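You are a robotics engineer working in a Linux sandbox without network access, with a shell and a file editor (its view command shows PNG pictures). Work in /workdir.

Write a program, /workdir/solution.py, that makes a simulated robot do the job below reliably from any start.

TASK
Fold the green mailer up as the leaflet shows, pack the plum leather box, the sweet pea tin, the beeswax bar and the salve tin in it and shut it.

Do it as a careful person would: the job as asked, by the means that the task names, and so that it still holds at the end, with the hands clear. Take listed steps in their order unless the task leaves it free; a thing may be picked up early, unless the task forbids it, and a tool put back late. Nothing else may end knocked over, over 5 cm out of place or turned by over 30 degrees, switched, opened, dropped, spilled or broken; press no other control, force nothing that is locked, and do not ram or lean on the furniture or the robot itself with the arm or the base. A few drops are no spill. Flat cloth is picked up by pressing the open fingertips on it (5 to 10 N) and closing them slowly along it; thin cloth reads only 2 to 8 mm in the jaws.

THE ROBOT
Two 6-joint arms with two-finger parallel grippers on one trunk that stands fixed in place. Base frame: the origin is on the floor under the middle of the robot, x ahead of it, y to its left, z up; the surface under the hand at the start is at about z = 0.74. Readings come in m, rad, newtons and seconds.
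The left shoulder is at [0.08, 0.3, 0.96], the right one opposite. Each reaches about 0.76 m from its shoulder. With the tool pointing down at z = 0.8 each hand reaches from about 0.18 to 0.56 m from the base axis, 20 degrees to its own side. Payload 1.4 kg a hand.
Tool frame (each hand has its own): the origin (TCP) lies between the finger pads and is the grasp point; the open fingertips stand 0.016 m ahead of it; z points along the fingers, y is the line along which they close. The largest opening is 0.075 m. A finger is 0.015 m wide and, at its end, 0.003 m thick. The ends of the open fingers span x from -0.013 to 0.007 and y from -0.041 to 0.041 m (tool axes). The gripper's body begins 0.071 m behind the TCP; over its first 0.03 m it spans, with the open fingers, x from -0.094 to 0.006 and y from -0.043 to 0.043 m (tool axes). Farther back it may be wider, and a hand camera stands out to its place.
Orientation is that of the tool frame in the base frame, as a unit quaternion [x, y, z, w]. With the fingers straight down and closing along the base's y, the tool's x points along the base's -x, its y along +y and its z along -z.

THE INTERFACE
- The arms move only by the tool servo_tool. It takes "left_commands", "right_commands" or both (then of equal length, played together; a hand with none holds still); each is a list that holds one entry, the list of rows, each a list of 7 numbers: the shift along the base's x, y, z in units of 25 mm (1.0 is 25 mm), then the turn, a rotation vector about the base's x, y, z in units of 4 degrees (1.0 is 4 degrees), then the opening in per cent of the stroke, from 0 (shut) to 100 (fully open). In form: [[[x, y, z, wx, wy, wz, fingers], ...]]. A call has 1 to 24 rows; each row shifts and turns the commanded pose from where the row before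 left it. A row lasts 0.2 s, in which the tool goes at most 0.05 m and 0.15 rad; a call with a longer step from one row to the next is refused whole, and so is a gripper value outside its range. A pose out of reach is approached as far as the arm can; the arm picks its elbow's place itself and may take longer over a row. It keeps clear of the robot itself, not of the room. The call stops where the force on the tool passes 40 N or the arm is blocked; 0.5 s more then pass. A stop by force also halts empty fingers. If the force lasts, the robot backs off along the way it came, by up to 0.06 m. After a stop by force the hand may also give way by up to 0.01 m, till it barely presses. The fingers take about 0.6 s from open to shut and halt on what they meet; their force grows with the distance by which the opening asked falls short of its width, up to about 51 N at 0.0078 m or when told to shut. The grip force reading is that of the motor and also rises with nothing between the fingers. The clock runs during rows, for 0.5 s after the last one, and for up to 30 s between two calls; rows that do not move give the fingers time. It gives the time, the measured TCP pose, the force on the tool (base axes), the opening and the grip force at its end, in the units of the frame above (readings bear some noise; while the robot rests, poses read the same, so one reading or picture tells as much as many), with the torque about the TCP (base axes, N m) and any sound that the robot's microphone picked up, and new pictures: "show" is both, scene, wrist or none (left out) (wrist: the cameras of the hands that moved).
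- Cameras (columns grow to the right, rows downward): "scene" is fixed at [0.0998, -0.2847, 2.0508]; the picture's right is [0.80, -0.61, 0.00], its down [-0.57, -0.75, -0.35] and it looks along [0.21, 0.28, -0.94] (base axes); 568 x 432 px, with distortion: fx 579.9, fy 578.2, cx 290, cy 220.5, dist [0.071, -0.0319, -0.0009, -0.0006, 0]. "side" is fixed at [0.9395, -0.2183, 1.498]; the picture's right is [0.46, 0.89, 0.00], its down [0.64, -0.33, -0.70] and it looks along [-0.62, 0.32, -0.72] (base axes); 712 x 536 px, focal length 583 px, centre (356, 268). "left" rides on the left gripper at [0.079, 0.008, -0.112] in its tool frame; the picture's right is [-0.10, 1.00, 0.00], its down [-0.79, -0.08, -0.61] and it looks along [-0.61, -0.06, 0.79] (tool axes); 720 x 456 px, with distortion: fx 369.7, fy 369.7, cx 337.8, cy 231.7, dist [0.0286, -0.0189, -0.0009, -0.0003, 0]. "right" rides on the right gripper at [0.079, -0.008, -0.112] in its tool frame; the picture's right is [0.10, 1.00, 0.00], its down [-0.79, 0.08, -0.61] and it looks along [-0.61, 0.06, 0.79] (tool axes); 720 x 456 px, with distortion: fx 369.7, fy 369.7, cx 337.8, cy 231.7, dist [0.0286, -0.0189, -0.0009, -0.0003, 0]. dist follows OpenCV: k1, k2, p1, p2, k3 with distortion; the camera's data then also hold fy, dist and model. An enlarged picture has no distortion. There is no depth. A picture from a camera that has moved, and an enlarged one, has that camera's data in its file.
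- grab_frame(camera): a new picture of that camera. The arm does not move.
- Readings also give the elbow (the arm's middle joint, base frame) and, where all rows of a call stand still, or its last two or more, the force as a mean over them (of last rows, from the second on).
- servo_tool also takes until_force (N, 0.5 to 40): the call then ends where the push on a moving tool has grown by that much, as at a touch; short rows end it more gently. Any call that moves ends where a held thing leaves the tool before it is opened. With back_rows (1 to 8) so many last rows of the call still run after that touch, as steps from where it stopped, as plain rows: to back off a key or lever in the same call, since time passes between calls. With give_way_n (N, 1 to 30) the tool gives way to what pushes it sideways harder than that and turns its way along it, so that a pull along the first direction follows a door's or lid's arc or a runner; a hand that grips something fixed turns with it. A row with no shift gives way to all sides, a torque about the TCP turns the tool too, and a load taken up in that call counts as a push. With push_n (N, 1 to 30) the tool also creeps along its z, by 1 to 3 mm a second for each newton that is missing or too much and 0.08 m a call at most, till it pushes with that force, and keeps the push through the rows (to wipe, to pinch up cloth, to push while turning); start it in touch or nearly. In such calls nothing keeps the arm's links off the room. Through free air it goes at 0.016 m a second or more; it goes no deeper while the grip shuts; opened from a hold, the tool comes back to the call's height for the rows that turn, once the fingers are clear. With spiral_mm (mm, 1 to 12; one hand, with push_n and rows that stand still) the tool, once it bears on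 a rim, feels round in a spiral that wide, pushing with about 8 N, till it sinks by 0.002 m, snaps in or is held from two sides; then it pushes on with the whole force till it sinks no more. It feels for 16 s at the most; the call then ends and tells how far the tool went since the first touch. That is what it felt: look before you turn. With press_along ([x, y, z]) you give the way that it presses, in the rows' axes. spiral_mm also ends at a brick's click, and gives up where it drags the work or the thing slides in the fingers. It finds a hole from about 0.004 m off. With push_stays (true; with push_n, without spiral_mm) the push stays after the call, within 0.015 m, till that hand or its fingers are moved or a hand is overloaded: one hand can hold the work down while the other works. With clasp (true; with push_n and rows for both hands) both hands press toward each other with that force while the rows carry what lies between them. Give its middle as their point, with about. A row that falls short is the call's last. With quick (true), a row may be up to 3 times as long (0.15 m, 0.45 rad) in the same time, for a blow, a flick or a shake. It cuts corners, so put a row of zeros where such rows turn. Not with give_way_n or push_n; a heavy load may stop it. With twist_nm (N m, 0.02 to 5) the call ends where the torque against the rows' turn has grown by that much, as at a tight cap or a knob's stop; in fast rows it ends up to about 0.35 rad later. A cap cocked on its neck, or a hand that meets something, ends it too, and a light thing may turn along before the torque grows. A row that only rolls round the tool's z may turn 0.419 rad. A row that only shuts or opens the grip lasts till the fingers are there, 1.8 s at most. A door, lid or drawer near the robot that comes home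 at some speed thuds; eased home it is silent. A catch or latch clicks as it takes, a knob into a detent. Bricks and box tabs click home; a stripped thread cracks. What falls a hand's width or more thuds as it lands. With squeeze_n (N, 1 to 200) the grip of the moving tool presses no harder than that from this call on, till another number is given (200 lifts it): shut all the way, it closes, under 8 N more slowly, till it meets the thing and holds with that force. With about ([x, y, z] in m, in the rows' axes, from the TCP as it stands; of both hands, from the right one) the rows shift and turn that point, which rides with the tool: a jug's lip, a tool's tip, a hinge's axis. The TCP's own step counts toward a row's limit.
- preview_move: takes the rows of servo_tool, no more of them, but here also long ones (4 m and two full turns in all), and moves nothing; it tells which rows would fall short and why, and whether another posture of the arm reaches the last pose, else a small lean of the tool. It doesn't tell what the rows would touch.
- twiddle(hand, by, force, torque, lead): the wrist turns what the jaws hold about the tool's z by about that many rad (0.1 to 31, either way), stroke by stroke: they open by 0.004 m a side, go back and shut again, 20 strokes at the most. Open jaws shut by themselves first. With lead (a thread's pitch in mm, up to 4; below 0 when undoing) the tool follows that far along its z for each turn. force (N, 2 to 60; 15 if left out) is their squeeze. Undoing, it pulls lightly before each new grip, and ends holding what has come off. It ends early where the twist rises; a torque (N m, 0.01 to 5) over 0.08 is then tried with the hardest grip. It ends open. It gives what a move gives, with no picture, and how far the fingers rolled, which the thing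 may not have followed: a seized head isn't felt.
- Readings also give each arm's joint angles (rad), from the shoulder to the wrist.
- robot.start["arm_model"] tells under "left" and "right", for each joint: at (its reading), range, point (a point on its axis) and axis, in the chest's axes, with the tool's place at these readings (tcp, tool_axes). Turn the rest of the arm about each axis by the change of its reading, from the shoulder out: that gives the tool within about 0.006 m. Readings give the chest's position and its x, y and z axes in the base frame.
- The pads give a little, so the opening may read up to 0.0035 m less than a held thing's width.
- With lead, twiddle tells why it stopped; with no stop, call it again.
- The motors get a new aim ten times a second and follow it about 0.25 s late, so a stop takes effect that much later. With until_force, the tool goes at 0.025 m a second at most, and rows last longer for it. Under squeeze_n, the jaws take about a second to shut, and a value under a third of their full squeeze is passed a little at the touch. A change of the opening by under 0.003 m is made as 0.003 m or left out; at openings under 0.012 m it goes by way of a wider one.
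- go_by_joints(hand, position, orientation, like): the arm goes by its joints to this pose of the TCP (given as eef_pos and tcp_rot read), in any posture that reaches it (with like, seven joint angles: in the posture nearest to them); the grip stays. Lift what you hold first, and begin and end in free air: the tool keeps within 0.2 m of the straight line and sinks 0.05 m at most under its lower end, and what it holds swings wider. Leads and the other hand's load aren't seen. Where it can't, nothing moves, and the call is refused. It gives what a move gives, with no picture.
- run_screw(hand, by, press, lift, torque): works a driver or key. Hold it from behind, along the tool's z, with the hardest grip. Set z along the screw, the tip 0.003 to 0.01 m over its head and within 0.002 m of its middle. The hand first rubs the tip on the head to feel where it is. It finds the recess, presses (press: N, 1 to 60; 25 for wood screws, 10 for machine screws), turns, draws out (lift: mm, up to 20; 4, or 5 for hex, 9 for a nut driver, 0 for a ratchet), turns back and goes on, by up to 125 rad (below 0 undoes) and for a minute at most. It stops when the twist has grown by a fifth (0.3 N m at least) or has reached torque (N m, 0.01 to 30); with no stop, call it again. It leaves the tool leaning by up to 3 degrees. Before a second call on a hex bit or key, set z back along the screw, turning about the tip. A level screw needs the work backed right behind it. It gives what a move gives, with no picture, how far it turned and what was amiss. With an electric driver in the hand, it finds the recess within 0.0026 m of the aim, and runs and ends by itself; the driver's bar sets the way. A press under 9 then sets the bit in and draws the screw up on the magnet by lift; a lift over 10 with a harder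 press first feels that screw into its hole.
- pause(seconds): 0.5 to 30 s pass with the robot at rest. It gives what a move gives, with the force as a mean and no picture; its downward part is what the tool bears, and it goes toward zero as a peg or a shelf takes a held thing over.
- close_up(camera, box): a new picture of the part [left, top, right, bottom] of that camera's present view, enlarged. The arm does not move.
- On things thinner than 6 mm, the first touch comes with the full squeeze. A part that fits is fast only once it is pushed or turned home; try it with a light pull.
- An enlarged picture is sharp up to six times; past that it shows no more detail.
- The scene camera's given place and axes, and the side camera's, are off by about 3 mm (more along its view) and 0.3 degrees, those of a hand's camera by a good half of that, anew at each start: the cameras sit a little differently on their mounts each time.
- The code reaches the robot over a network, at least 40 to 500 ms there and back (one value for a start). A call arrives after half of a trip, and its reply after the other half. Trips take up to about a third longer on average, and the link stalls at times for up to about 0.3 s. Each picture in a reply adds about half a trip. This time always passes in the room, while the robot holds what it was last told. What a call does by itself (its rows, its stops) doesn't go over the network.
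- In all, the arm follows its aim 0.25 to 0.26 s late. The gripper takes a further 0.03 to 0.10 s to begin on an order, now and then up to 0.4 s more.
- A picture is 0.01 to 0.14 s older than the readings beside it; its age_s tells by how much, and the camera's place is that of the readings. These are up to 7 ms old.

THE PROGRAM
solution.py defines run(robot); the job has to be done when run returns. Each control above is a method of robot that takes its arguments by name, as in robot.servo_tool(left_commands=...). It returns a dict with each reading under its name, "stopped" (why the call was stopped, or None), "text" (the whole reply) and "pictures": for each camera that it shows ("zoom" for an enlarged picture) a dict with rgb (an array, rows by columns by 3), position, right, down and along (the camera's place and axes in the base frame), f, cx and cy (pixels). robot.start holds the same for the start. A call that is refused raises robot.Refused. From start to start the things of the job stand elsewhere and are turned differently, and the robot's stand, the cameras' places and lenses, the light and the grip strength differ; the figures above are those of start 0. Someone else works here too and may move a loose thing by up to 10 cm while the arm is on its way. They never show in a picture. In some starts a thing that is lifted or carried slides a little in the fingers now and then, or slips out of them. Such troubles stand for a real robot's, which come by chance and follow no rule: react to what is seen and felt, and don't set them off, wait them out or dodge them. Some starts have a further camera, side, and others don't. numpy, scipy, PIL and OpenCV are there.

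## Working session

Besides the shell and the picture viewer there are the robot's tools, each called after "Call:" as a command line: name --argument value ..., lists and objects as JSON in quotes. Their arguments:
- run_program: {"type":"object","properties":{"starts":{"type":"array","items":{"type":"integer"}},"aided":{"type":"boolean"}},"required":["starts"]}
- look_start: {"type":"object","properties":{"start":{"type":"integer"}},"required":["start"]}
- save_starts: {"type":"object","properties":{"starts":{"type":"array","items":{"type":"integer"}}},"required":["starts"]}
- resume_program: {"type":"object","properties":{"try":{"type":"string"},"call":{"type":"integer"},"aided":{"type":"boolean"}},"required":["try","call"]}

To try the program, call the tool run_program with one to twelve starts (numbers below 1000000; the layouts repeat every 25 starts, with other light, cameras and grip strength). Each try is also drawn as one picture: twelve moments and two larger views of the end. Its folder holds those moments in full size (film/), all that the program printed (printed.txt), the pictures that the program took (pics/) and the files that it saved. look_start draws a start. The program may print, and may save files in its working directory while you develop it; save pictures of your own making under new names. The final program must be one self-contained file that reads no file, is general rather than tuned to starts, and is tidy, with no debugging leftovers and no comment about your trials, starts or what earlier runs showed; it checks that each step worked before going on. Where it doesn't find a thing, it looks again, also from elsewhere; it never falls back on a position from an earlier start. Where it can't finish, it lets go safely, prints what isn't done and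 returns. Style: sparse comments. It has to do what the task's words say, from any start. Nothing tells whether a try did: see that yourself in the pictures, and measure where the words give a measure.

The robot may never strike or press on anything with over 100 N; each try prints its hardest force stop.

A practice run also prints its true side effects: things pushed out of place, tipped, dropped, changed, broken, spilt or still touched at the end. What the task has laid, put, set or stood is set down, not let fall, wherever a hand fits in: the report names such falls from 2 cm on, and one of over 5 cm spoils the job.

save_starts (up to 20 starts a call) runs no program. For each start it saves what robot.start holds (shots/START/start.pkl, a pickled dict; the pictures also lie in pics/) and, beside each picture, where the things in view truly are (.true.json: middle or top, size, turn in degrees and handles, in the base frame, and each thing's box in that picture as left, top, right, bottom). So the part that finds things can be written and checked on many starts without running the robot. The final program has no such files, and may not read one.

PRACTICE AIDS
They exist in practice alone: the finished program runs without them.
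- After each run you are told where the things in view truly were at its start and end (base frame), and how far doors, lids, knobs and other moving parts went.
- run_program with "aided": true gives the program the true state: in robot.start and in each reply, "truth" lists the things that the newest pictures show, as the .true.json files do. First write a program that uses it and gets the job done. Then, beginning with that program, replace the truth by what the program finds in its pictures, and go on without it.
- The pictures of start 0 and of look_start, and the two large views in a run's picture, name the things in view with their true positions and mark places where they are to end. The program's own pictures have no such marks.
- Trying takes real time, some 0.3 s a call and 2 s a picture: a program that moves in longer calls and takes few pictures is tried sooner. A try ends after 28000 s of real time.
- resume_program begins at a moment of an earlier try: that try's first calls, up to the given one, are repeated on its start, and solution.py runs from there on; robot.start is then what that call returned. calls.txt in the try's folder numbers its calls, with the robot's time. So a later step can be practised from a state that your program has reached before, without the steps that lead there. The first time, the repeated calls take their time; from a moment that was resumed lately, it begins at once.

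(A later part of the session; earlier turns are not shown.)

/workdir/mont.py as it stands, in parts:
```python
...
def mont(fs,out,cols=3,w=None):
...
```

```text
truly, at the end (base frame, m): green mailer middle [0.409, 0.0, 0.741], turned -88.0 degrees; plum leather box middle [0.411, -0.066, 0.752], turned -178.0 degrees; green mailer inside top [0.413, 0.001, 0.743], turned -88.0 degrees; sweet pea tin middle [0.378, 0.01, 0.751], turned 92.0 degrees; beeswax bar middle [0.407, 0.068, 0.751], turned 179.0 degrees; salve tin middle [0.436, 0.009, 0.752], turned -38.0 degrees; green mailer left wall top middle [0.405, 0.105, 0.81], turned to 88.8 degrees (shut 90.0, open 0.0); green mailer right wall top middle [0.414, -0.105, 0.81], turned to 90.1 degrees (shut 90.0, open 0.0); green mailer left front ear middle [0.368, 0.104, 0.775], turned to 89.6 degrees (shut 90.0, open 0.0); green mailer right front ear middle [0.377, -0.106, 0.775], turned to 89.6 degrees (shut 90.0, open 0.0); green mailer left outer wall middle [0.405, 0.109, 0.776], turned to 89.6 degrees (shut 90.0, open 0.0); green mailer left inner wall middle [0.405, 0.102, 0.776], turned to 90.6 degrees (shut 90.0, open 0.0); green mailer left lid wing middle [0.405, 0.097, 0.782], turned to 90.5 degrees (shut 90.0, open 0.0); green mailer right outer wall middle [0.414, -0.108, 0.776], turned to 89.6 degrees (shut 90.0, open 0.0); green mailer right inner wall middle [0.413, -0.101, 0.776], turned to 89.3 degrees (shut 90.0, open 0.0); green mailer right lid wing middle [0.413, -0.097, 0.782], turned to 90.0 degrees (shut 90.0, open 0.0)
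truly, parts that move: green mailer right front ear turns from 90 (shut) to 0 (open) degrees: -0 at the start, -0 to 166 on the way, 89.6 at the end; green mailer right wall top turns from 90 (shut) to 0 (open) degrees: 0 at the start, 0 to 96.1 on the way, 90.1 at the end; green mailer right outer wall turns from 90 (shut) to 0 (open) degrees: 0 at the start, 0 to 90.4 on the way, 89.6 at the end; green mailer right inner wall turns from 90 (shut) to 0 (open) degrees: 0 at the start, -0.1 to 107.9 on the way, 89.3 at the end; green mailer front wall turns from 90 (shut) to 0 (open) degrees: 0 at the start, -0.1 to 89.5 on the way, 89.2 at the end; green mailer right back ear turns from 90 (shut) to 0 (open) degrees: 0 at the start, -11.7 to 162.6 on the way, 89.6 at the end; green mailer back wall turns from 90 (shut) to 0 (open) degrees: -0 at the start, -0 to 143.5 on the way, 91.1 at the end; green mailer left inner wall turns from 90 (shut) to 0 (open) degrees: 0 at the start, 0 to 108.1 on the way, 90.6 at the end
Next: find the mailer.
Next: start the back wall.
Next: fold the back wall.
Next: fold the back wall.
Next: start the front wall.
Next: stand the front wall up.
Next: fold the left front ear.
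Next: fold the left back ear.
Next: raise the back wall.
Next: brace the walls.
Next: fold the right front ear.
Next: fold the right back ear.
Next: fold the right front ear.
Next: lift the right side.
Next: fold the right side.
Next: fold the left back ear.
Next: fold the left front ear.
Next: lift the left side.
Next: fold the left side.
Next: centre the box.
Next: pack item 1 of 4.
Next: pack item 2 of 4.
Next: pack item 3 of 4.
Next: pack item 4 of 4.
Next: check the contents.
Next: centre the packed box.
Next: fold the tuck.
Next: fold the left wing.
Next: fold the right wing.
Next: shut the lid.
Next: take the hands away.
The mailer is folded, packed and shut.

start 509: the program ran to its end; ended at 935 s after 458 calls; force stops 0; side effects: none; picture: runs/054_start509/film.png
truly, at the start (base frame, m): green mailer middle [0.378, -0.022, 0.741], turned -75.0 degrees; plum leather box middle [0.583, -0.204, 0.749], turned -156.0 degrees; green mailer inside top [0.382, -0.021, 0.743], turned -75.0 degrees; sweet pea tin middle [0.564, 0.289, 0.748], turned 128.0 degrees; beeswax bar middle [0.404, 0.32, 0.748], turned -41.0 degrees; salve tin middle [0.308, -0.31, 0.749], turned -7.0 degrees; green mailer front wall middle [0.282, -0.048, 0.741], turned to 0.0 degrees (shut 90.0, open 0.0); green mailer right front ear middle [0.318, -0.178, 0.741], turned to -0.0 degrees (shut 90.0, open 0.0); green mailer right outer wall middle [0.416, -0.159, 0.741], turned to 0.0 degrees (shut 90.0, open 0.0); green mailer right wall top middle [0.426, -0.195, 0.741], turned to 0.0 degrees (shut 90.0, open 0.0); green mailer left front ear middle [0.247, 0.082, 0.741], turned to -0.0 degrees (shut 90.0, open 0.0); green mailer right inner wall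 middle [0.435, -0.231, 0.741], turned to 0.0 degrees (shut 90.0, open 0.0); green mailer left outer wall middle [0.341, 0.116, 0.741], turned to 0.0 degrees (shut 90.0, open 0.0); green mailer left wall top middle [0.331, 0.152, 0.741], turned to 0.0 degrees (shut 90.0, open 0.0); green mailer left inner wall middle [0.321, 0.187, 0.741], turned to 0.0 degrees (shut 90.0, open 0.0); green mailer right back ear middle [0.51, -0.126, 0.741], turned to 0.0 degrees (shut 90.0, open 0.0)
truly, at the end (base frame, m): green mailer middle [0.403, -0.019, 0.741], turned -87.0 degrees; plum leather box middle [0.407, -0.084, 0.752], turned -177.0 degrees; green mailer inside top [0.407, -0.019, 0.743], turned -87.0 degrees; sweet pea tin middle [0.375, -0.011, 0.751], turned 93.0 degrees; beeswax bar middle [0.398, 0.052, 0.751], turned 3.0 degrees; green mailer right wall top middle [0.409, -0.124, 0.81], turned to 90.3 degrees (shut 90.0, open 0.0); green mailer right front ear middle [0.372, -0.126, 0.775], turned to 89.6 degrees (shut 90.0, open 0.0); green mailer right outer wall middle [0.409, -0.127, 0.776], turned to 89.6 degrees (shut 90.0, open 0.0); green mailer right lid wing middle [0.408, -0.116, 0.782], turned to 90.3 degrees (shut 90.0, open 0.0); green mailer right inner wall middle [0.408, -0.12, 0.776], turned to 89.1 degrees (shut 90.0, open 0.0); green mailer left wall top middle [0.398, 0.086, 0.81], turned to 90.2 degrees (shut 90.0, open 0.0); green mailer left front ear middle [0.361, 0.084, 0.775], turned to 89.6 degrees (shut 90.0, open 0.0); green mailer right back ear middle [0.444, -0.122, 0.774], turned to 89.6 degrees (shut 90.0, open 0.0); green mailer left outer wall middle [0.398, 0.089, 0.776], turned to 89.6 degrees (shut 90.0, open 0.0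); green mailer left inner wall middle [0.398, 0.082, 0.776], turned to 89.2 degrees (shut 90.0, open 0.0); green mailer left lid wing middle [0.398, 0.077, 0.782], turned to 92.9 degrees (shut 90.0, open 0.0)
truly, parts that move: green mailer front wall turns from 90 (shut) to 0 (open) degrees: 0 at the start, 0 to 89.5 on the way, 89.2 at the end; green mailer right front ear turns from 90 (shut) to 0 (open) degrees: -0 at the start, -0 to 164 on the way, 89.6 at the end; green mailer right outer wall turns from 90 (shut) to 0 (open) degrees: 0 at the start, -2.3 to 90.4 on the way, 89.6 at the end; green mailer right wall top turns from 90 (shut) to 0 (open) degrees: 0 at the start, 0 to 98.6 on the way, 90.3 at the end; green mailer left front ear turns from 90 (shut) to 0 (open) degrees: -0 at the start, -0 to 164.6 on the way, 89.6 at the end; green mailer right inner wall turns from 90 (shut) to 0 (open) degrees: 0 at the start, -0.1 to 107.2 on the way, 89.1 at the end; green mailer left outer wall turns from 90 (shut) to 0 (open) degrees: 0 at the start, -0.1 to 90.4 on the way, 89.6 at the end; green mailer left wall top turns from 90 (shut) to 0 (open) degrees: 0 at the start, 0 to 98.6 on the way, 90.2 at the end
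Next: find the mailer.
Next: start the back wall.
Next: fold the back wall.
Next: fold the back wall.
Next: start the front wall.
Next: stand the front wall up.
Next: fold the right front ear.
Next: fold the right back ear.
Next: raise the back wall.
Next: brace the walls.
Next: fold the left front ear.
Next: fold the left back ear.
Next: fold the left front ear.
Next: lift the left side.
Next: fold the left side.
Next: fold the right back ear.
Next: fold the right front ear.
Next: lift the right side.
Next: fold the right side.
Next: centre the box.
Next: pack item 1 of 4.
Next: pack item 2 of 4.
Next: pack item 3 of 4.
Next: pack item 4 of 4.
Next: check the contents.
Next: centre the packed box.
Next: fold the tuck.
Next: fold the left wing.
Next: fold the left wing.
Next: fold the right wing.
Next: shut the lid.
Next: take the hands away.
The mailer is folded, packed and shut.

start 511: the program ran to its end; ended at 873 s after 485 calls; force stops 0; side effects: none; picture: runs/054_start511/film.png
truly, at the start (base frame, m): green mailer middle [0.319, 0.061, 0.741], turned -69.0 degrees; plum leather box middle [0.522, -0.255, 0.749], turned -166.0 degrees; green mailer inside top [0.323, 0.062, 0.743], turned -69.0 degrees; sweet pea tin middle [0.455, 0.411, 0.748], turned -174.0 degrees; beeswax bar middle [0.373, 0.315, 0.748], turned -177.0 degrees; salve tin middle [0.298, -0.231, 0.749], turned -136.0 degrees; green mailer right front ear middle [0.274, -0.101, 0.741], turned to -0.0 degrees (shut 90.0, open 0.0); green mailer left outer wall middle [0.268, 0.194, 0.741], turned to 0.0 degrees (shut 90.0, open 0.0); green mailer front wall middle [0.225, 0.025, 0.741], turned to 0.0 degrees (shut 90.0, open 0.0); green mailer right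 outer wall middle [0.369, -0.072, 0.741], turned to 0.0 degrees (shut 90.0, open 0.0); green mailer left wall top middle [0.255, 0.229, 0.741], turned to 0.0 degrees (shut 90.0, open 0.0); green mailer left back ear middle [0.364, 0.222, 0.741], turned to 0.0 degrees (shut 90.0, open 0.0); green mailer right wall top middle [0.382, -0.107, 0.741], turned to 0.0 degrees (shut 90.0, open 0.0); green mailer left inner wall middle [0.242, 0.263, 0.741], turned to 0.0 degrees (shut 90.0, open 0.0); green mailer left front ear middle [0.178, 0.152, 0.741], turned to -0.0 degrees (shut 90.0, open 0.0); green mailer right inner wall middle [0.396, -0.142, 0.741], turned to 0.0 degrees (shut 90.0, open 0.0)
truly, at the end (base frame, m): green mailer middle [0.413, -0.008, 0.741], turned -89.0 degrees; sweet pea tin middle [0.381, 0.004, 0.751], turned 91.0 degrees; beeswax bar middle [0.407, 0.065, 0.751], turned -179.0 degrees; salve tin middle [0.438, -0.003, 0.752], turned 103.0 degrees; green mailer right wall top middle [0.415, -0.113, 0.81], turned to 89.2 degrees (shut 90.0, open 0.0); green mailer right front ear middle [0.378, -0.114, 0.775], turned to 89.6 degrees (shut 90.0, open 0.0); green mailer left wall top middle [0.411, 0.097, 0.809], turned to 90.6 degrees (shut 90.0, open 0.0); green mailer right outer wall middle [0.415, -0.116, 0.776], turned to 89.6 degrees (shut 90.0, open 0.0); green mailer right lid wing middle [0.415, -0.105, 0.782], turned to 89.1 degrees (shut 90.0, open 0.0); green mailer right inner wall middle [0.415, -0.109, 0.776], turned to 90.2 degrees (shut 90.0, open 0.0); green mailer left front ear middle [0.374, 0.097, 0.775], turned to 89.6 degrees (shut 90.0, open 0.0); green mailer left outer wall middle [0.411, 0.101, 0.776], turned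 to 89.6 degrees (shut 90.0, open 0.0); green mailer right back ear middle [0.451, -0.112, 0.774], turned to 89.6 degrees (shut 90.0, open 0.0); green mailer left inner wall middle [0.411, 0.094, 0.776], turned to 88.8 degrees (shut 90.0, open 0.0); green mailer left lid wing middle [0.411, 0.09, 0.782], turned to 89.1 degrees (shut 90.0, open 0.0); green mailer left back ear middle [0.447, 0.098, 0.774], turned to 89.6 degrees (shut 90.0, open 0.0)
truly, parts that move: green mailer right front ear turns from 90 (shut) to 0 (open) degrees: -0 at the start, -0 to 166.7 on the way, 89.6 at the end; green mailer left outer wall turns from 90 (shut) to 0 (open) degrees: 0 at the start, -0.5 to 90.4 on the way, 89.6 at the end; green mailer front wall turns from 90 (shut) to 0 (open) degrees: 0 at the start, 0 to 89.5 on the way, 89.3 at the end; green mailer right outer wall turns from 90 (shut) to 0 (open) degrees: 0 at the start, 0 to 90 on the way, 89.6 at the end; green mailer left wall top turns from 90 (shut) to 0 (open) degrees: 0 at the start, 0 to 98.3 on the way, 90.6 at the end; green mailer left back ear turns from 90 (shut) to 0 (open) degrees: 0 at the start, -13 to 161.4 on the way, 89.6 at the end; green mailer right wall top turns from 90 (shut) to 0 (open) degrees: 0 at the start, -0.1 to 98.1 on the way, 89.2 at the end; green mailer left inner wall turns from 90 (shut) to 0 (open) degrees: 0 at the start, 0 to 110.1 on the way, 88.8 at the end
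Next: find the mailer.
Next: move the salve tin aside.
Next: start the back wall.
Next: fold the back wall.
Next: fold the back wall.
Next: start the front wall.
Next: stand the front wall up.
Next: fold the right front ear.
Next: fold the right back ear.
Next: raise the back wall.
Next: brace the walls.
Next: fold the left front ear.
Next: fold the left back ear.
Next: fold the left front ear.
Next: lift the left side.
Next: fold the left side.
Next: fold the right front ear.
Next: fold the right back ear.
Next: lift the right side.
Next: fold the right side.
Next: centre the box.
Next: pack item 1 of 4.
Next: pack item 2 of 4.
Could not pack item 2 of 4 at this try: the beeswax bar has moved
Next: pack item 2 of 4.
Next: pack item 3 of 4.
Next: pack item 4 of 4.
Next: check the contents.
Next: centre the packed box.
Next: fold the tuck.
Next: fold the left wing.
Next: fold the right wing.
Next: shut the lid.
Next: take the hands away.
The mailer is folded, packed and shut.

start 513: the program ran to its end; ended at 850 s after 464 calls; force stops 0; side effects: none; picture: runs/054_start513/film.png
truly, at the start (base frame, m): green mailer middle [0.386, -0.133, 0.741], turned -71.0 degrees; plum leather box middle [0.335, -0.445, 0.749], turned 85.0 degrees; green mailer inside top [0.39, -0.132, 0.743], turned -71.0 degrees; sweet pea tin middle [0.613, 0.162, 0.748], turned 88.0 degrees; beeswax bar middle [0.403, 0.175, 0.748], turned -133.0 degrees; salve tin middle [0.268, -0.351, 0.749], turned 166.0 degrees; green mailer left front ear middle [0.248, -0.039, 0.741], turned to -0.0 degrees (shut 90.0, open 0.0); green mailer left wall top middle [0.327, 0.037, 0.741], turned to 0.0 degrees (shut 90.0, open 0.0); green mailer left outer wall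 middle [0.34, 0.001, 0.741], turned to 0.0 degrees (shut 90.0, open 0.0); green mailer left inner wall middle [0.315, 0.071, 0.741], turned to 0.0 degrees (shut 90.0, open 0.0); green mailer right front ear middle [0.337, -0.293, 0.741], turned to -0.0 degrees (shut 90.0, open 0.0); green mailer left back ear middle [0.436, 0.027, 0.741], turned to 0.0 degrees (shut 90.0, open 0.0); green mailer front wall middle [0.292, -0.166, 0.741], turned to 0.0 degrees (shut 90.0, open 0.0); green mailer right outer wall middle [0.433, -0.268, 0.741], turned to 0.0 degrees (shut 90.0, open 0.0); green mailer right wall top middle [0.446, -0.303, 0.741], turned to 0.0 degrees (shut 90.0, open 0.0); green mailer back wall middle [0.482, -0.1, 0.741], turned to -0.0 degrees (shut 90.0, open 0.0)
truly, at the end (base frame, m): green mailer middle [0.407, 0.004, 0.741], turned -91.0 degrees; plum leather box middle [0.403, -0.061, 0.752], turned 179.0 degrees; green mailer inside top [0.411, 0.004, 0.743], turned -91.0 degrees; sweet pea tin middle [0.384, 0.012, 0.751], turned 88.0 degrees; beeswax bar middle [0.408, 0.069, 0.751], turned 179.0 degrees; salve tin middle [0.43, 0.005, 0.752], turned -121.0 degrees; green mailer left wall top middle [0.408, 0.109, 0.81], turned to 89.4 degrees (shut 90.0, open 0.0); green mailer right wall top middle [0.405, -0.101, 0.81], turned to 89.5 degrees (shut 90.0, open 0.0); green mailer left front ear middle [0.371, 0.109, 0.775], turned to 89.6 degrees (shut 90.0, open 0.0); green mailer right front ear middle [0.368, -0.101, 0.775], turned to 89.6 degrees (shut 90.0, open 0.0); green mailer left outer wall middle [0.408, 0.112, 0.776], turned to 89.6 degrees (shut 90.0, open 0.0); green mailer right outer wall middle [0.405, -0.105, 0.776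], turned to 89.6 degrees (shut 90.0, open 0.0); green mailer left lid wing middle [0.408, 0.101, 0.782], turned to 89.1 degrees (shut 90.0, open 0.0); green mailer left inner wall middle [0.408, 0.105, 0.776], turned to 90.0 degrees (shut 90.0, open 0.0); green mailer right lid wing middle [0.405, -0.094, 0.782], turned to 89.1 degrees (shut 90.0, open 0.0); green mailer right inner wall middle [0.405, -0.098, 0.776], turned to 89.9 degrees (shut 90.0, open 0.0)
truly, parts that move: green mailer left front ear turns from 90 (shut) to 0 (open) degrees: -0 at the start, -0 to 163.3 on the way, 89.6 at the end; green mailer left wall top turns from 90 (shut) to 0 (open) degrees: 0 at the start, 0 to 95.7 on the way, 89.4 at the end; green mailer left outer wall turns from 90 (shut) to 0 (open) degrees: 0 at the start, 0 to 90.4 on the way, 89.6 at the end; green mailer left inner wall turns from 90 (shut) to 0 (open) degrees: 0 at the start, -0.1 to 108.3 on the way, 90 at the end; green mailer right front ear turns from 90 (shut) to 0 (open) degrees: -0 at the start, -0 to 165.9 on the way, 89.6 at the end; green mailer left back ear turns from 90 (shut) to 0 (open) degrees: 0 at the start, -9.7 to 164.7 on the way, 89.6 at the end; green mailer front wall turns from 90 (shut) to 0 (open) degrees: 0 at the start, 0 to 90.2 on the way, 89.3 at the end; green mailer right outer wall turns from 90 (shut) to 0 (open) degrees: 0 at the start, -2.4 to 90 on the way, 89.6 at the end
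Next: find the mailer.
Next: move the beeswax bar aside.
Could not move the beeswax bar aside at this try: the beeswax bar has moved
Next: move the beeswax bar aside.
Next: start the back wall.
Next: fold the back wall.
Next: fold the back wall.
Next: start the front wall.
Next: stand the front wall up.
Next: fold the right front ear.
Next: fold the right back ear.
Next: fold the right front ear.
Next: raise the back wall.
Next: brace the walls.
Next: fold the left front ear.
Next: fold the left back ear.
Next: lift the left side.
Next: fold the left side.
Next: fold the right back ear.
Next: fold the right front ear.
Next: lift the right side.
Next: fold the right side.
Next: centre the box.
Next: pack item 1 of 4.
Next: pack item 2 of 4.
Next: pack item 3 of 4.
Next: pack item 4 of 4.
Next: check the contents.
Next: centre the packed box.
Next: fold the tuck.
Next: fold the left wing.
Next: fold the right wing.
Next: shut the lid.
Next: take the hands away.
The mailer is folded, packed and shut.

start 514: the program ran to its end; ended at 927 s after 475 calls; force stops 0; side effects: none; picture: runs/054_start514/film.png
truly, at the start (base frame, m): green mailer middle [0.333, 0.052, 0.741], turned -88.0 degrees; plum leather box middle [0.317, -0.329, 0.749], turned 122.0 degrees; green mailer inside top [0.337, 0.052, 0.743], turned -88.0 degrees; sweet pea tin middle [0.579, 0.372, 0.748], turned -21.0 degrees; beeswax bar middle [0.232, 0.354, 0.748], turned 130.0 degrees; salve tin middle [0.21, -0.199, 0.749], turned 7.0 degrees; green mailer left outer wall middle [0.328, 0.195, 0.741], turned to 0.0 degrees (shut 90.0, open 0.0); green mailer left wall top middle [0.326, 0.232, 0.741], turned to 0.0 degrees (shut 90.0, open 0.0); green mailer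 left inner wall middle [0.325, 0.269, 0.741], turned to 0.0 degrees (shut 90.0, open 0.0); green mailer left back ear middle [0.427, 0.19, 0.741], turned to 0.0 degrees (shut 90.0, open 0.0); green mailer left front ear middle [0.229, 0.183, 0.741], turned to -0.0 degrees (shut 90.0, open 0.0); green mailer right front ear middle [0.238, -0.086, 0.741], turned to -0.0 degrees (shut 90.0, open 0.0); green mailer back wall middle [0.433, 0.056, 0.741], turned to -0.0 degrees (shut 90.0, open 0.0); green mailer right outer wall middle [0.338, -0.09, 0.741], turned to 0.0 degrees (shut 90.0, open 0.0); green mailer right wall top middle [0.339, -0.128, 0.741], turned to 0.0 degrees (shut 90.0, open 0.0); green mailer front wall middle [0.233, 0.049, 0.741], turned to 0.0 degrees (shut 90.0, open 0.0)
truly, at the end (base frame, m): green mailer middle [0.4, -0.002, 0.741], turned -91.0 degrees; plum leather box middle [0.399, -0.065, 0.752], turned 179.0 degrees; green mailer inside top [0.404, -0.002, 0.743], turned -91.0 degrees; sweet pea tin middle [0.371, 0.013, 0.751], turned -92.0 degrees; beeswax bar middle [0.397, 0.071, 0.751], turned 178.0 degrees; salve tin middle [0.428, 0.003, 0.752], turned -25.0 degrees; green mailer right wall top middle [0.397, -0.107, 0.81], turned to 88.8 degrees (shut 90.0, open 0.0); green mailer left wall top middle [0.402, 0.104, 0.81], turned to 90.2 degrees (shut 90.0, open 0.0); green mailer right front ear middle [0.36, -0.106, 0.775], turned to 89.6 degrees (shut 90.0, open 0.0); green mailer left front ear middle [0.365, 0.104, 0.775], turned to 89.6 degrees (shut 90.0, open 0.0); green mailer right outer wall middle [0.397, -0.11, 0.776], turned to 89.6 degrees (shut 90.0, open 0.0); green mailer left outer wall middle [0.402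, 0.107, 0.776], turned to 89.6 degrees (shut 90.0, open 0.0); green mailer right inner wall middle [0.397, -0.103, 0.776], turned to 90.6 degrees (shut 90.0, open 0.0); green mailer right lid wing middle [0.397, -0.099, 0.782], turned to 89.8 degrees (shut 90.0, open 0.0); green mailer left lid wing middle [0.402, 0.096, 0.782], turned to 89.1 degrees (shut 90.0, open 0.0); green mailer left inner wall middle [0.402, 0.1, 0.776], turned to 89.2 degrees (shut 90.0, open 0.0)
truly, parts that move: green mailer left outer wall turns from 90 (shut) to 0 (open) degrees: 0 at the start, -0.4 to 90.4 on the way, 89.6 at the end; green mailer left wall top turns from 90 (shut) to 0 (open) degrees: 0 at the start, 0 to 98 on the way, 90.2 at the end; green mailer left inner wall turns from 90 (shut) to 0 (open) degrees: 0 at the start, 0 to 104.6 on the way, 89.2 at the end; green mailer left back ear turns from 90 (shut) to 0 (open) degrees: 0 at the start, -12.1 to 160.2 on the way, 89.6 at the end; green mailer left front ear turns from 90 (shut) to 0 (open) degrees: -0 at the start, -0 to 168.1 on the way, 89.6 at the end; green mailer right front ear turns from 90 (shut) to 0 (open) degrees: -0 at the start, -0.1 to 168.3 on the way, 89.6 at the end; green mailer back wall turns from 90 (shut) to 0 (open) degrees: -0 at the start, -0 to 143.9 on the way, 91.1 at the end; green mailer right outer wall turns from 90 (shut) to 0 (open) degrees: 0 at the start, -5.1 to 90.2 on the way, 89.6 at the end
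Next: find the mailer.
Next: start the back wall.
Next: fold the back wall.
Next: fold the back wall.
Next: start the front wall.
Next: stand the front wall up.
Next: fold the right front ear.
Next: fold the right back ear.
Next: raise the back wall.
Next: brace the walls.
Next: fold the left front ear.
Next: fold the left back ear.
Next: fold the left front ear.
Next: lift the left side.
Next: fold the left side.
Next: fold the right back ear.
Next: lift the right side.
Next: fold the right side.
Next: centre the box.
Next: pack item 1 of 4.
Next: pack item 2 of 4.
Next: pack item 3 of 4.
Next: pack item 3 of 4.
Next: pack item 4 of 4.
Next: pack item 4 of 4.
Next: check the contents.
Next: centre the packed box.
Next: fold the tuck.
Next: fold the left wing.
Next: fold the right wing.
Next: shut the lid.
Next: take the hands away.
The mailer is folded, packed and shut.

start 516: the program ran to its end; ended at 915 s after 460 calls; force stops 0; side effects: none; picture: runs/054_start516/film.png
truly, at the start (base frame, m): green mailer middle [0.422, 0.034, 0.741], turned -95.0 degrees; plum leather box middle [0.501, -0.251, 0.749], turned 174.0 degrees; green mailer inside top [0.426, 0.033, 0.743], turned -95.0 degrees; sweet pea tin middle [0.384, 0.361, 0.748], turned 96.0 degrees; beeswax bar middle [0.592, 0.256, 0.748], turned 4.0 degrees; salve tin middle [0.313, -0.167, 0.749], turned -135.0 degrees; green mailer right front ear middle [0.312, -0.092, 0.741], turned to -0.0 degrees (shut 90.0, open 0.0); green mailer right outer wall middle [0.41, -0.108, 0.741], turned to 0.0 degrees (shut 90.0, open 0.0); green mailer right wall top middle [0.407, -0.146, 0.741], turned to 0.0 degrees (shut 90.0, open 0.0); green mailer right inner wall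 middle [0.404, -0.182, 0.741], turned to 0.0 degrees (shut 90.0, open 0.0); green mailer front wall middle [0.322, 0.042, 0.741], turned to 0.0 degrees (shut 90.0, open 0.0); green mailer left front ear middle [0.335, 0.176, 0.741], turned to -0.0 degrees (shut 90.0, open 0.0); green mailer right back ear middle [0.51, -0.109, 0.741], turned to 0.0 degrees (shut 90.0, open 0.0); green mailer left outer wall middle [0.434, 0.176, 0.741], turned to 0.0 degrees (shut 90.0, open 0.0); green mailer left wall top middle [0.437, 0.213, 0.741], turned to 0.0 degrees (shut 90.0, open 0.0); green mailer left inner wall middle [0.44, 0.25, 0.741], turned to 0.0 degrees (shut 90.0, open 0.0)
truly, at the end (base frame, m): green mailer middle [0.402, -0.007, 0.741], turned -89.0 degrees; plum leather box middle [0.401, -0.07, 0.752], turned -179.0 degrees; green mailer inside top [0.406, -0.006, 0.743], turned -89.0 degrees; sweet pea tin middle [0.37, 0.0, 0.751], turned 90.0 degrees; beeswax bar middle [0.399, 0.062, 0.751], turned 0.0 degrees; salve tin middle [0.427, 0.0, 0.752], turned -89.0 degrees; green mailer right wall top middle [0.403, -0.112, 0.81], turned to 88.3 degrees (shut 90.0, open 0.0); green mailer left wall top middle [0.4, 0.099, 0.81], turned to 89.4 degrees (shut 90.0, open 0.0); green mailer right front ear middle [0.366, -0.112, 0.775], turned to 89.6 degrees (shut 90.0, open 0.0); green mailer left front ear middle [0.363, 0.098, 0.775], turned to 89.6 degrees (shut 90.0, open 0.0); green mailer right outer wall middle [0.403, -0.115, 0.776], turned to 89.6 degrees (shut 90.0, open 0.0); green mailer left outer wall middle [0.4, 0.102, 0.776], turned to 89.6 degrees (shut 90.0, open 0.0); green mailer right lid wing middle [0.403, -0.104, 0.782], turned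 to 89.1 degrees (shut 90.0, open 0.0); green mailer right inner wall middle [0.403, -0.108, 0.776], turned to 91.1 degrees (shut 90.0, open 0.0); green mailer left inner wall middle [0.4, 0.095, 0.776], turned to 90.0 degrees (shut 90.0, open 0.0); green mailer left lid wing middle [0.4, 0.089, 0.782], turned to 93.7 degrees (shut 90.0, open 0.0)
truly, parts that move: green mailer right front ear turns from 90 (shut) to 0 (open) degrees: -0 at the start, -0 to 167.2 on the way, 89.6 at the end; green mailer right outer wall turns from 90 (shut) to 0 (open) degrees: 0 at the start, -5.6 to 89.9 on the way, 89.6 at the end; green mailer right wall top turns from 90 (shut) to 0 (open) degrees: 0 at the start, 0 to 98.4 on the way, 88.3 at the end; green mailer right inner wall turns from 90 (shut) to 0 (open) degrees: 0 at the start, -0.1 to 106.6 on the way, 91.1 at the end; green mailer front wall turns from 90 (shut) to 0 (open) degrees: 0 at the start, 0 to 89.5 on the way, 89.3 at the end; green mailer left front ear turns from 90 (shut) to 0 (open) degrees: -0 at the start, -0.1 to 168 on the way, 89.6 at the end; green mailer right back ear turns from 90 (shut) to 0 (open) degrees: 0 at the start, -11.7 to 164.4 on the way, 89.6 at the end; green mailer left outer wall turns from 90 (shut) to 0 (open) degrees: 0 at the start, -0.1 to 90.3 on the way, 89.6 at the end
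Next: find the mailer.
Next: move the plum leather box aside.
Next: move the salve tin aside.
Next: start the back wall.
Next: fold the back wall.
Next: start the front wall.
Next: stand the front wall up.
Next: fold the right front ear.
Next: fold the right back ear.
Next: raise the back wall.
Next: brace the walls.
Next: fold the left front ear.
Next: fold the left back ear.
Next: fold the left front ear.
Next: lift the left side.
Next: fold the left side.
Next: fold the right back ear.
Next: lift the right side.
Next: fold the right side.
Next: centre the box.
Next: pack item 1 of 4.
Next: pack item 2 of 4.
Next: pack item 3 of 4.
Next: pack item 4 of 4.
Next: check the contents.
Next: centre the packed box.
Next: fold the tuck.
Next: fold the left wing.
Next: fold the right wing.
Next: shut the lid.
Next: press the lid home.
Next: take the hands away.
The mailer is folded, packed and shut.

start 518: the program ran to its end; ended at 820 s after 431 calls; force stops 0; side effects: none; picture: runs/054_start518/film.png
truly, at the start (base frame, m): green mailer middle [0.419, 0.033, 0.741], turned -102.0 degrees; plum leather box middle [0.56, -0.261, 0.749], turned -110.0 degrees; green mailer inside top [0.423, 0.032, 0.743], turned -102.0 degrees; sweet pea tin middle [0.478, 0.374, 0.748], turned -166.0 degrees; beeswax bar middle [0.609, 0.247, 0.748], turned -179.0 degrees; salve tin middle [0.387, -0.279, 0.749], turned -42.0 degrees; green mailer right front ear middle [0.293, -0.078, 0.741], turned to -0.0 degrees (shut 90.0, open 0.0); green mailer right wall top middle [0.381, -0.143, 0.741], turned to 0.0 degrees (shut 90.0, open 0.0); green mailer right inner wall middle [0.373, -0.179, 0.741], turned to 0.0 degrees (shut 90.0, open 0.0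); green mailer right outer wall middle [0.389, -0.106, 0.741], turned to 0.0 degrees (shut 90.0, open 0.0); green mailer right back ear middle [0.487, -0.12, 0.741], turned to 0.0 degrees (shut 90.0, open 0.0); green mailer front wall middle [0.321, 0.054, 0.741], turned to 0.0 degrees (shut 90.0, open 0.0); green mailer back wall middle [0.518, 0.011, 0.741], turned to -0.0 degrees (shut 90.0, open 0.0); green mailer right lid wing middle [0.589, -0.13, 0.741], turned to 0.0 degrees (shut 90.0, open 0.0); green mailer left front ear middle [0.351, 0.186, 0.741], turned to -0.0 degrees (shut 90.0, open 0.0); green mailer left inner wall middle [0.466, 0.244, 0.741], turned to 0.0 degrees (shut 90.0, open 0.0)
truly, at the end (base frame, m): green mailer middle [0.406, -0.003, 0.741], turned -87.0 degrees; plum leather box middle [0.408, -0.069, 0.752], turned -177.0 degrees; green mailer inside top [0.41, -0.002, 0.743], turned -87.0 degrees; sweet pea tin middle [0.379, 0.002, 0.751], turned 93.0 degrees; beeswax bar middle [0.401, 0.064, 0.751], turned -178.0 degrees; salve tin middle [0.432, 0.003, 0.752], turned 19.0 degrees; green mailer left wall top middle [0.401, 0.102, 0.81], turned to 89.1 degrees (shut 90.0, open 0.0); green mailer right wall top middle [0.412, -0.108, 0.81], turned to 87.1 degrees (shut 90.0, open 0.0); green mailer right front ear middle [0.375, -0.11, 0.775], turned to 89.6 degrees (shut 90.0, open 0.0); green mailer left front ear middle [0.364, 0.1, 0.775], turned to 89.6 degrees (shut 90.0, open 0.0); green mailer left outer wall middle [0.401, 0.106, 0.776], turned to 89.6 degrees (shut 90.0, open 0.0); green mailer right outer wall middle [0.412, -0.111, 0.776], turned to 89.6 degrees (shut 90.0, open 0.0); green mailer left inner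 wall middle [0.401, 0.099, 0.776], turned to 90.3 degrees (shut 90.0, open 0.0); green mailer left lid wing middle [0.401, 0.093, 0.782], turned to 93.6 degrees (shut 90.0, open 0.0); green mailer right inner wall middle [0.412, -0.104, 0.776], turned to 92.3 degrees (shut 90.0, open 0.0); green mailer right lid wing middle [0.412, -0.099, 0.782], turned to 90.5 degrees (shut 90.0, open 0.0)
truly, parts that move: green mailer right front ear turns from 90 (shut) to 0 (open) degrees: -0 at the start, -0 to 165.4 on the way, 89.6 at the end; green mailer right wall top turns from 90 (shut) to 0 (open) degrees: 0 at the start, 0 to 96.2 on the way, 87.1 at the end; green mailer right inner wall turns from 90 (shut) to 0 (open) degrees: 0 at the start, 0 to 107.7 on the way, 92.3 at the end; green mailer right outer wall turns from 90 (shut) to 0 (open) degrees: 0 at the start, 0 to 90.3 on the way, 89.6 at the end; green mailer right back ear turns from 90 (shut) to 0 (open) degrees: 0 at the start, -9.2 to 166.3 on the way, 89.6 at the end; green mailer front wall turns from 90 (shut) to 0 (open) degrees: 0 at the start, 0 to 89.5 on the way, 89.2 at the end; green mailer back wall turns from 90 (shut) to 0 (open) degrees: -0 at the start, -0 to 142.4 on the way, 91.1 at the end; green mailer right lid wing turns from 90 (shut) to 0 (open) degrees: 0 at the start, -3 to 167.6 on the way, 90.5 at the end
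Next: find the mailer.
Next: start the back wall.
Next: fold the back wall.
Next: start the front wall.
Next: stand the front wall up.
Next: fold the left front ear.
Next: fold the left back ear.
Next: raise the back wall.
Next: brace the walls.
Next: fold the right front ear.
Next: fold the right back ear.
Next: lift the right side.
Next: fold the right side.
Next: fold the left back ear.
Next: lift the left side.
Next: fold the left side.
Next: centre the box.
Next: pack item 1 of 4.
Next: pack item 2 of 4.
Next: pack item 3 of 4.
Next: pack item 4 of 4.
Next: pack item 4 of 4.
Next: check the contents.
Next: centre the packed box.
Next: fold the tuck.
Next: fold the left wing.
Next: fold the right wing.
Next: shut the lid.
Next: take the hands away.
The mailer is folded, packed and shut.

start 519: the program ran to its end; ended at 834 s after 449 calls; force stops 0; side effects: none; picture: runs/054_start519/film.png
truly, at the start (base frame, m): green mailer middle [0.34, -0.02, 0.741], turned -85.0 degrees; plum leather box middle [0.4, -0.347, 0.749], turned 37.0 degrees; green mailer inside top [0.344, -0.02, 0.743], turned -85.0 degrees; sweet pea tin middle [0.587, 0.211, 0.748], turned 174.0 degrees; beeswax bar middle [0.227, 0.244, 0.748], turned 76.0 degrees; salve tin middle [0.285, -0.382, 0.749], turned -154.0 degrees; green mailer left outer wall middle [0.326, 0.122, 0.741], turned to 0.0 degrees (shut 90.0, open 0.0); green mailer right wall top middle [0.357, -0.199, 0.741], turned to 0.0 degrees (shut 90.0, open 0.0); green mailer right outer wall middle [0.353, -0.162, 0.741], turned to 0.0 degrees (shut 90.0, open 0.0); green mailer right inner wall middle [0.36, -0.236, 0.741], turned to 0.0 degrees (shut 90.0, open 0.0); green mailer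 left wall top middle [0.323, 0.159, 0.741], turned to 0.0 degrees (shut 90.0, open 0.0); green mailer right back ear middle [0.451, -0.145, 0.741], turned to 0.0 degrees (shut 90.0, open 0.0); green mailer left front ear middle [0.228, 0.105, 0.741], turned to -0.0 degrees (shut 90.0, open 0.0); green mailer left inner wall middle [0.319, 0.195, 0.741], turned to 0.0 degrees (shut 90.0, open 0.0); green mailer left back ear middle [0.426, 0.124, 0.741], turned to 0.0 degrees (shut 90.0, open 0.0); green mailer right front ear middle [0.254, -0.164, 0.741], turned to -0.0 degrees (shut 90.0, open 0.0)
truly, at the end (base frame, m): green mailer middle [0.405, -0.005, 0.741], turned -89.0 degrees; plum leather box middle [0.407, -0.067, 0.752], turned 7.0 degrees; green mailer inside top [0.409, -0.004, 0.743], turned -89.0 degrees; sweet pea tin middle [0.375, 0.004, 0.751], turned -95.0 degrees; beeswax bar middle [0.398, 0.064, 0.751], turned 0.0 degrees; salve tin middle [0.427, 0.001, 0.752], turned -78.0 degrees; green mailer right wall top middle [0.406, -0.11, 0.81], turned to 88.8 degrees (shut 90.0, open 0.0); green mailer left wall top middle [0.403, 0.101, 0.81], turned to 89.5 degrees (shut 90.0, open 0.0); green mailer right front ear middle [0.369, -0.11, 0.775], turned to 89.6 degrees (shut 90.0, open 0.0); green mailer left front ear middle [0.367, 0.1, 0.775], turned to 89.6 degrees (shut 90.0, open 0.0); green mailer right outer wall middle [0.406, -0.113, 0.776], turned to 89.6 degrees (shut 90.0, open 0.0); green mailer right inner wall middle [0.406, -0.106, 0.776], turned to 90.6 degrees (shut 90.0, open 0.0); green mailer right lid wing middle [0.406, -0.102, 0.782], turned to 89.7 degrees (shut 90.0, open 0.0); green mailer left outer wall middle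 [0.403, 0.104, 0.776], turned to 89.6 degrees (shut 90.0, open 0.0); green mailer left inner wall middle [0.403, 0.097, 0.776], turned to 89.9 degrees (shut 90.0, open 0.0); green mailer left lid wing middle [0.404, 0.092, 0.782], turned to 90.1 degrees (shut 90.0, open 0.0)
truly, parts that move: green mailer left outer wall turns from 90 (shut) to 0 (open) degrees: 0 at the start, 0 to 90.4 on the way, 89.6 at the end; green mailer right wall top turns from 90 (shut) to 0 (open) degrees: 0 at the start, 0 to 98.2 on the way, 88.8 at the end; green mailer right outer wall turns from 90 (shut) to 0 (open) degrees: 0 at the start, 0 to 90 on the way, 89.6 at the end; green mailer right inner wall turns from 90 (shut) to 0 (open) degrees: 0 at the start, -0.2 to 108.4 on the way, 90.6 at the end; green mailer left wall top turns from 90 (shut) to 0 (open) degrees: 0 at the start, 0 to 95.8 on the way, 89.5 at the end; green mailer right back ear turns from 90 (shut) to 0 (open) degrees: 0 at the start, -12.8 to 162.1 on the way, 89.6 at the end; green mailer left front ear turns from 90 (shut) to 0 (open) degrees: -0 at the start, -0 to 168.5 on the way, 89.6 at the end; green mailer left inner wall turns from 90 (shut) to 0 (open) degrees: 0 at the start, -0.3 to 108.6 on the way, 89.9 at the end
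Next: find the mailer.
Next: start the back wall.
Next: fold the back wall.
Next: fold the back wall.
Next: start the front wall.
Next: stand the front wall up.
Next: fold the right front ear.
Next: fold the right back ear.
Next: raise the back wall.
Next: brace the walls.
Next: fold the left front ear.
Next: fold the left back ear.
Next: fold the left front ear.
Next: square the walls.
Next: lift the left side.
Next: fold the left side.
Next: fold the right back ear.
Next: lift the right side.
Next: fold the right side.
Next: centre the box.
Next: pack item 1 of 4.
Next: pack item 2 of 4.
Next: pack item 3 of 4.
Next: pack item 4 of 4.
Next: pack item 4 of 4.
Next: check the contents.
Next: centre the packed box.
Next: fold the tuck.
Next: fold the left wing.
Next: fold the right wing.
Next: shut the lid.
Next: take the hands away.
The mailer is folded, packed and shut.
```

```bash
cd /workdir; cmp solution.py /tmp/final_054.py && echo same; ls runs/054_start504 runs/054_start504/film; cat mont.py; for s in 500 504 502 503 506 509 511 513 514 516 518 519; do ls runs/054_start$s/pics | wc -l; done
```

```text
same
runs/054_start504:
calls.txt
film
film.png
pics
printed.txt
solution.py

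runs/054_start504/film:
00_0s.png
01_36s.png
02_62s.png
03_118s.png
04_169s.png
05_242s.png
06_320s.png
07_442s.png
08_612s.png
09_801s.png
10_889s.png
11_1024s.png
import sys,glob
from PIL import Image, ImageDraw
def mont(fs,out,cols=3,w=None):
    ims=[Image.open(f).convert('RGB') for f in fs]
    if w: ims=[i.resize((w,int(i.height*w/i.width)),Image.LANCZOS) for i in ims]
    W=max(i.width for i in ims);H=max(i.height for i in ims)
    cols=min(cols,len(ims))
    m=Image.new('RGB',(W*cols,H*((len(ims)+cols-1)//cols)))
    for k,(i,f) in enumerate(zip(ims,fs)):
        ImageDraw.Draw(i).text((3,3),f.split('/')[-1][:-4],fill=(255,255,0))
        m.paste(i,((k%cols)*W,(k//cols)*H))
    m.save(out)
if __name__=='__main__':
    cols=int(sys.argv[1]);w=int(sys.argv[2])
    mont(sys.argv[3:],'/workdir/pics/a.png',cols,w or None)
380
544
346
380
346
360
378
356
348
332
326
338
```

View /workdir/runs/054_start503/film.png

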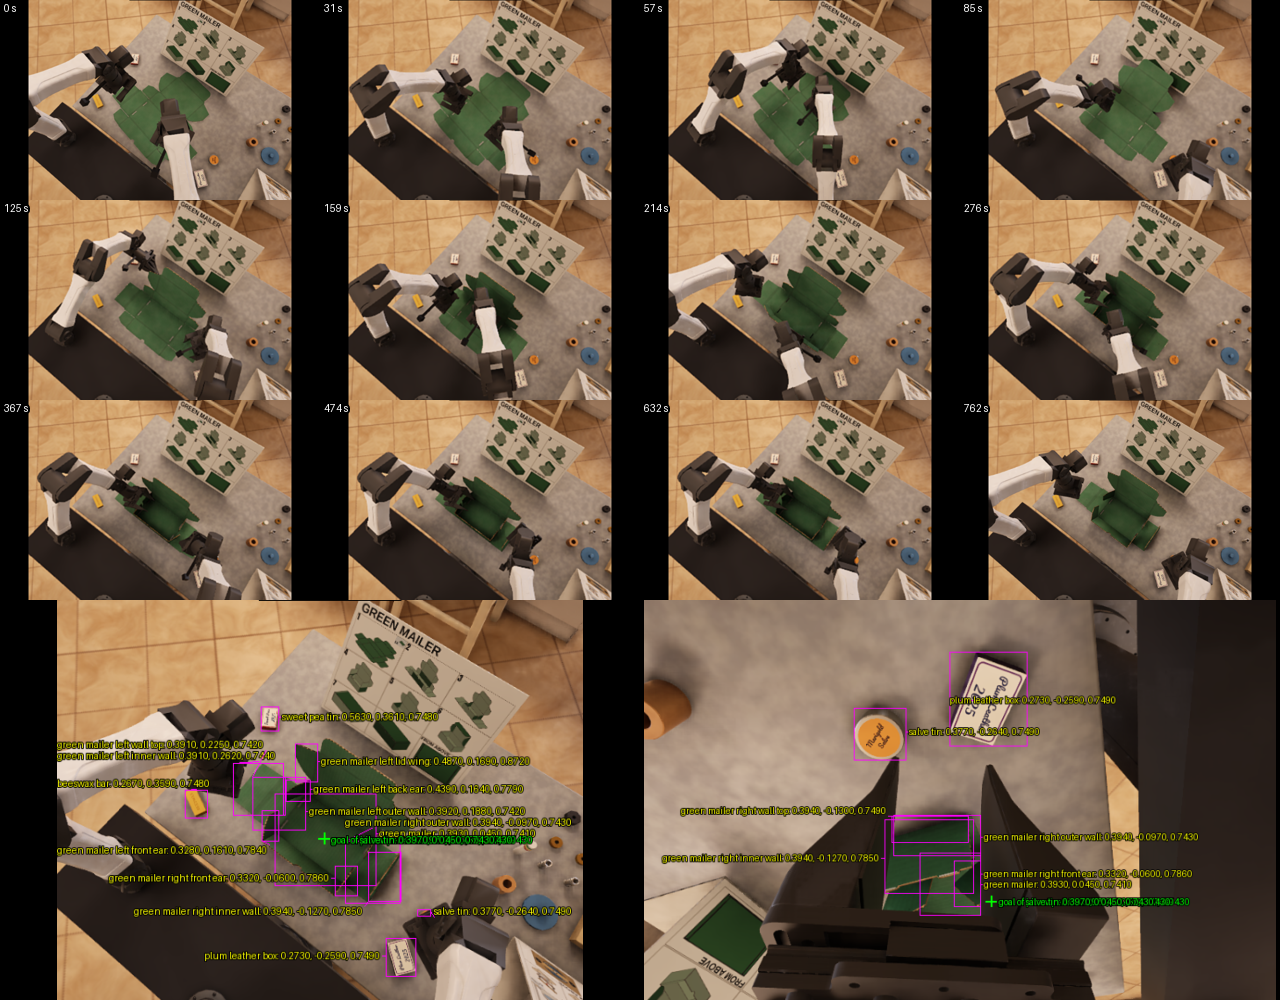

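```bash
cd /workdir; python3 - <<'EOF'
import glob,json
import numpy as np
from mont import mont
F=[]
for s in (500,504,502,506,509,511,513,514,516,518,519):
    P=sorted(glob.glob(f'runs/054_start{s}/pics/*.png'),key=lambda p:int(p.split('/')[-1].split('_')[0]))
    Z=[p for p in P[-4:] if 'zoom' in p]
    print(s,[p.split('/')[-1] for p in P[-4:]], 'side' if glob.glob(f'runs/054_start{s}/pics/000_side.png') else '')
    F.append(Z[-1])
mont(F,'pics/a.png',4,450)
EOF
```

```text
500 ['527_zoom.png', '528_zoom.png', '529_left.png', '530_right.png'] side
504 ['624_zoom.png', '625_zoom.png', '626_left.png', '627_right.png'] side
502 ['492_zoom.png', '493_zoom.png', '494_left.png', '495_right.png'] side
506 ['485_zoom.png', '486_zoom.png', '487_left.png', '488_right.png'] side
509 ['506_zoom.png', '507_zoom.png', '508_left.png', '509_right.png'] side
511 ['531_zoom.png', '532_zoom.png', '533_left.png', '534_right.png'] side
513 ['512_zoom.png', '513_zoom.png', '514_left.png', '515_right.png'] side
514 ['522_zoom.png', '523_zoom.png', '524_left.png', '525_right.png'] side
516 ['507_zoom.png', '508_zoom.png', '509_left.png', '510_right.png'] side
518 ['475_zoom.png', '476_zoom.png', '477_left.png', '478_right.png'] side
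519 ['493_zoom.png', '494_zoom.png', '495_left.png', '496_right.png'] side
```

View /workdir/pics/a.png

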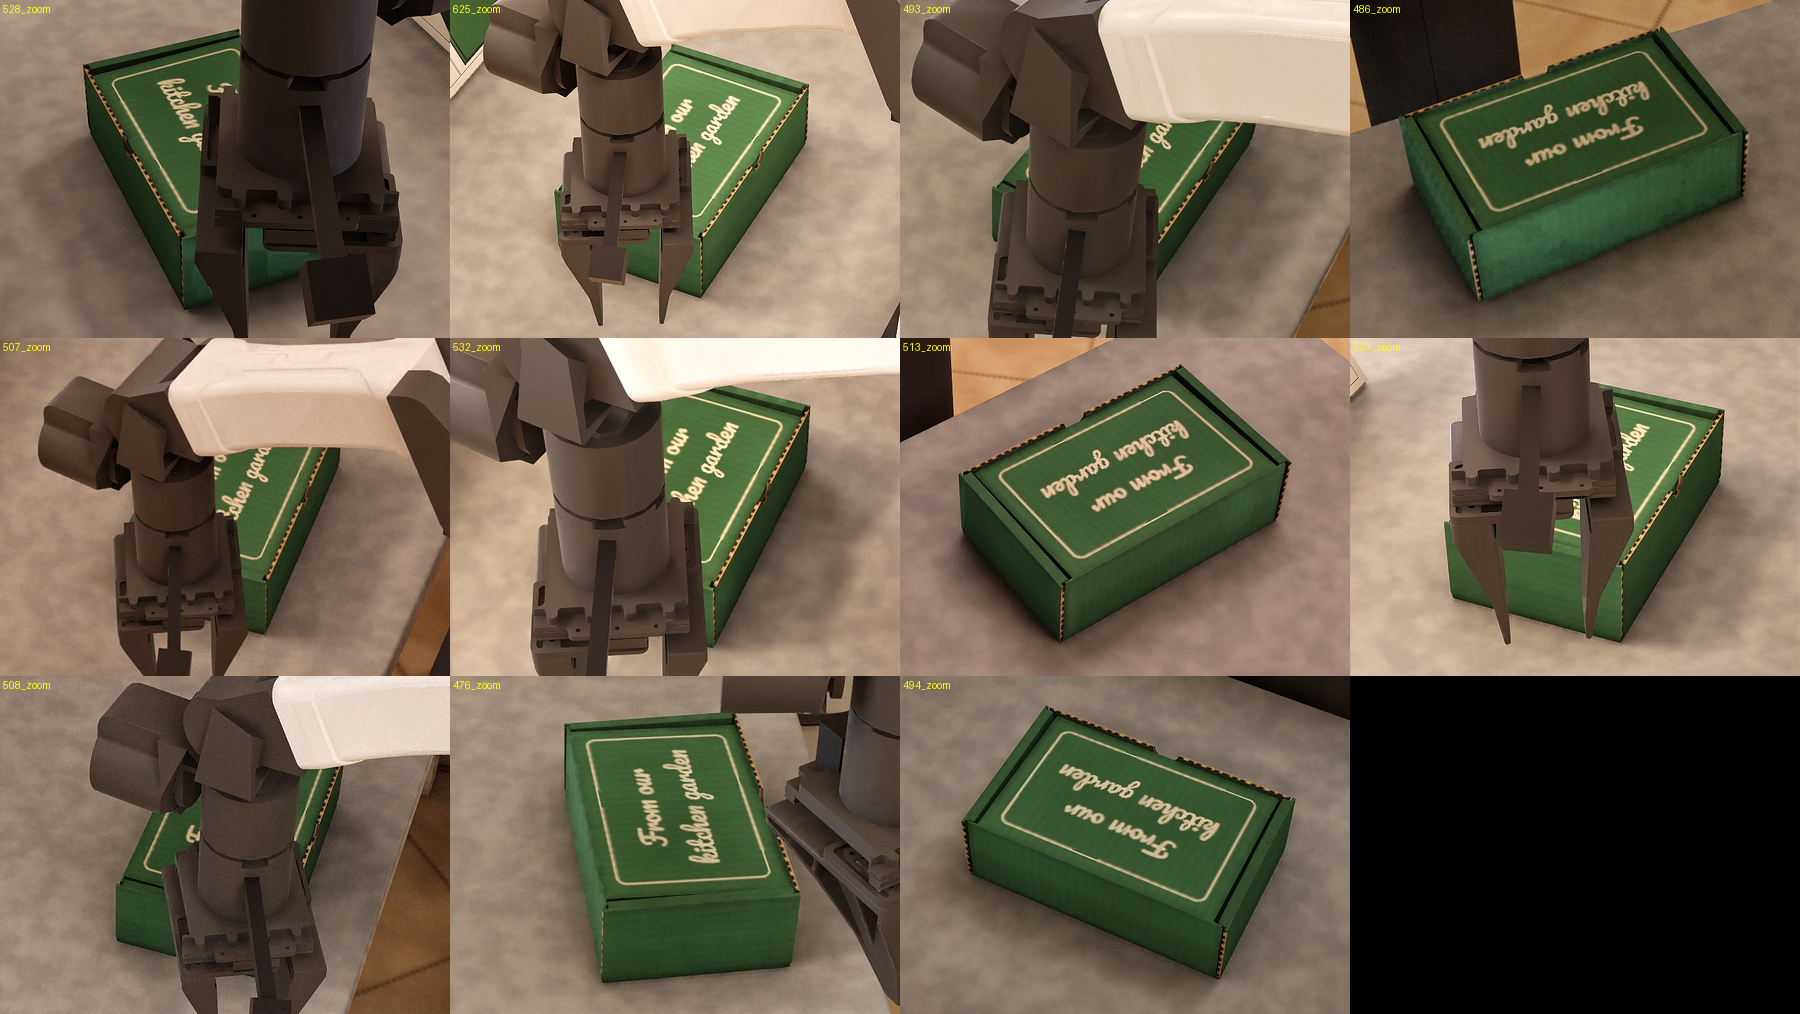

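```bash
cd /workdir; cat > lastpics.py <<'EOF'
import glob,json,sys
import numpy as np
from mont import mont
run=sys.argv[1]; F=[]
for s in eval(sys.argv[2]):
    P=sorted(glob.glob(f'runs/{run}_start{s}/pics/*.png'),key=lambda p:int(p.split('/')[-1].split('_')[0]))
    F.append([p for p in P[-4:] if 'zoom' in p][0])
mont(F,'pics/a.png',4,400)
EOF
python3 lastpics.py 054 "(500,504,502,506,509,511,513,514,516,518,519)"
python3 - <<'EOF'
from mont import mont
import glob
F=[]
for s in (504,502,509,511):
    F+=sorted(glob.glob(f'runs/054_start{s}/film/*.png'))[-2:-1]
print(F); mont(F,'pics/b.png',2,700)
EOF
```

```text
['runs/054_start504/film/10_889s.png', 'runs/054_start502/film/10_842s.png', 'runs/054_start509/film/10_809s.png', 'runs/054_start511/film/10_819s.png']
```

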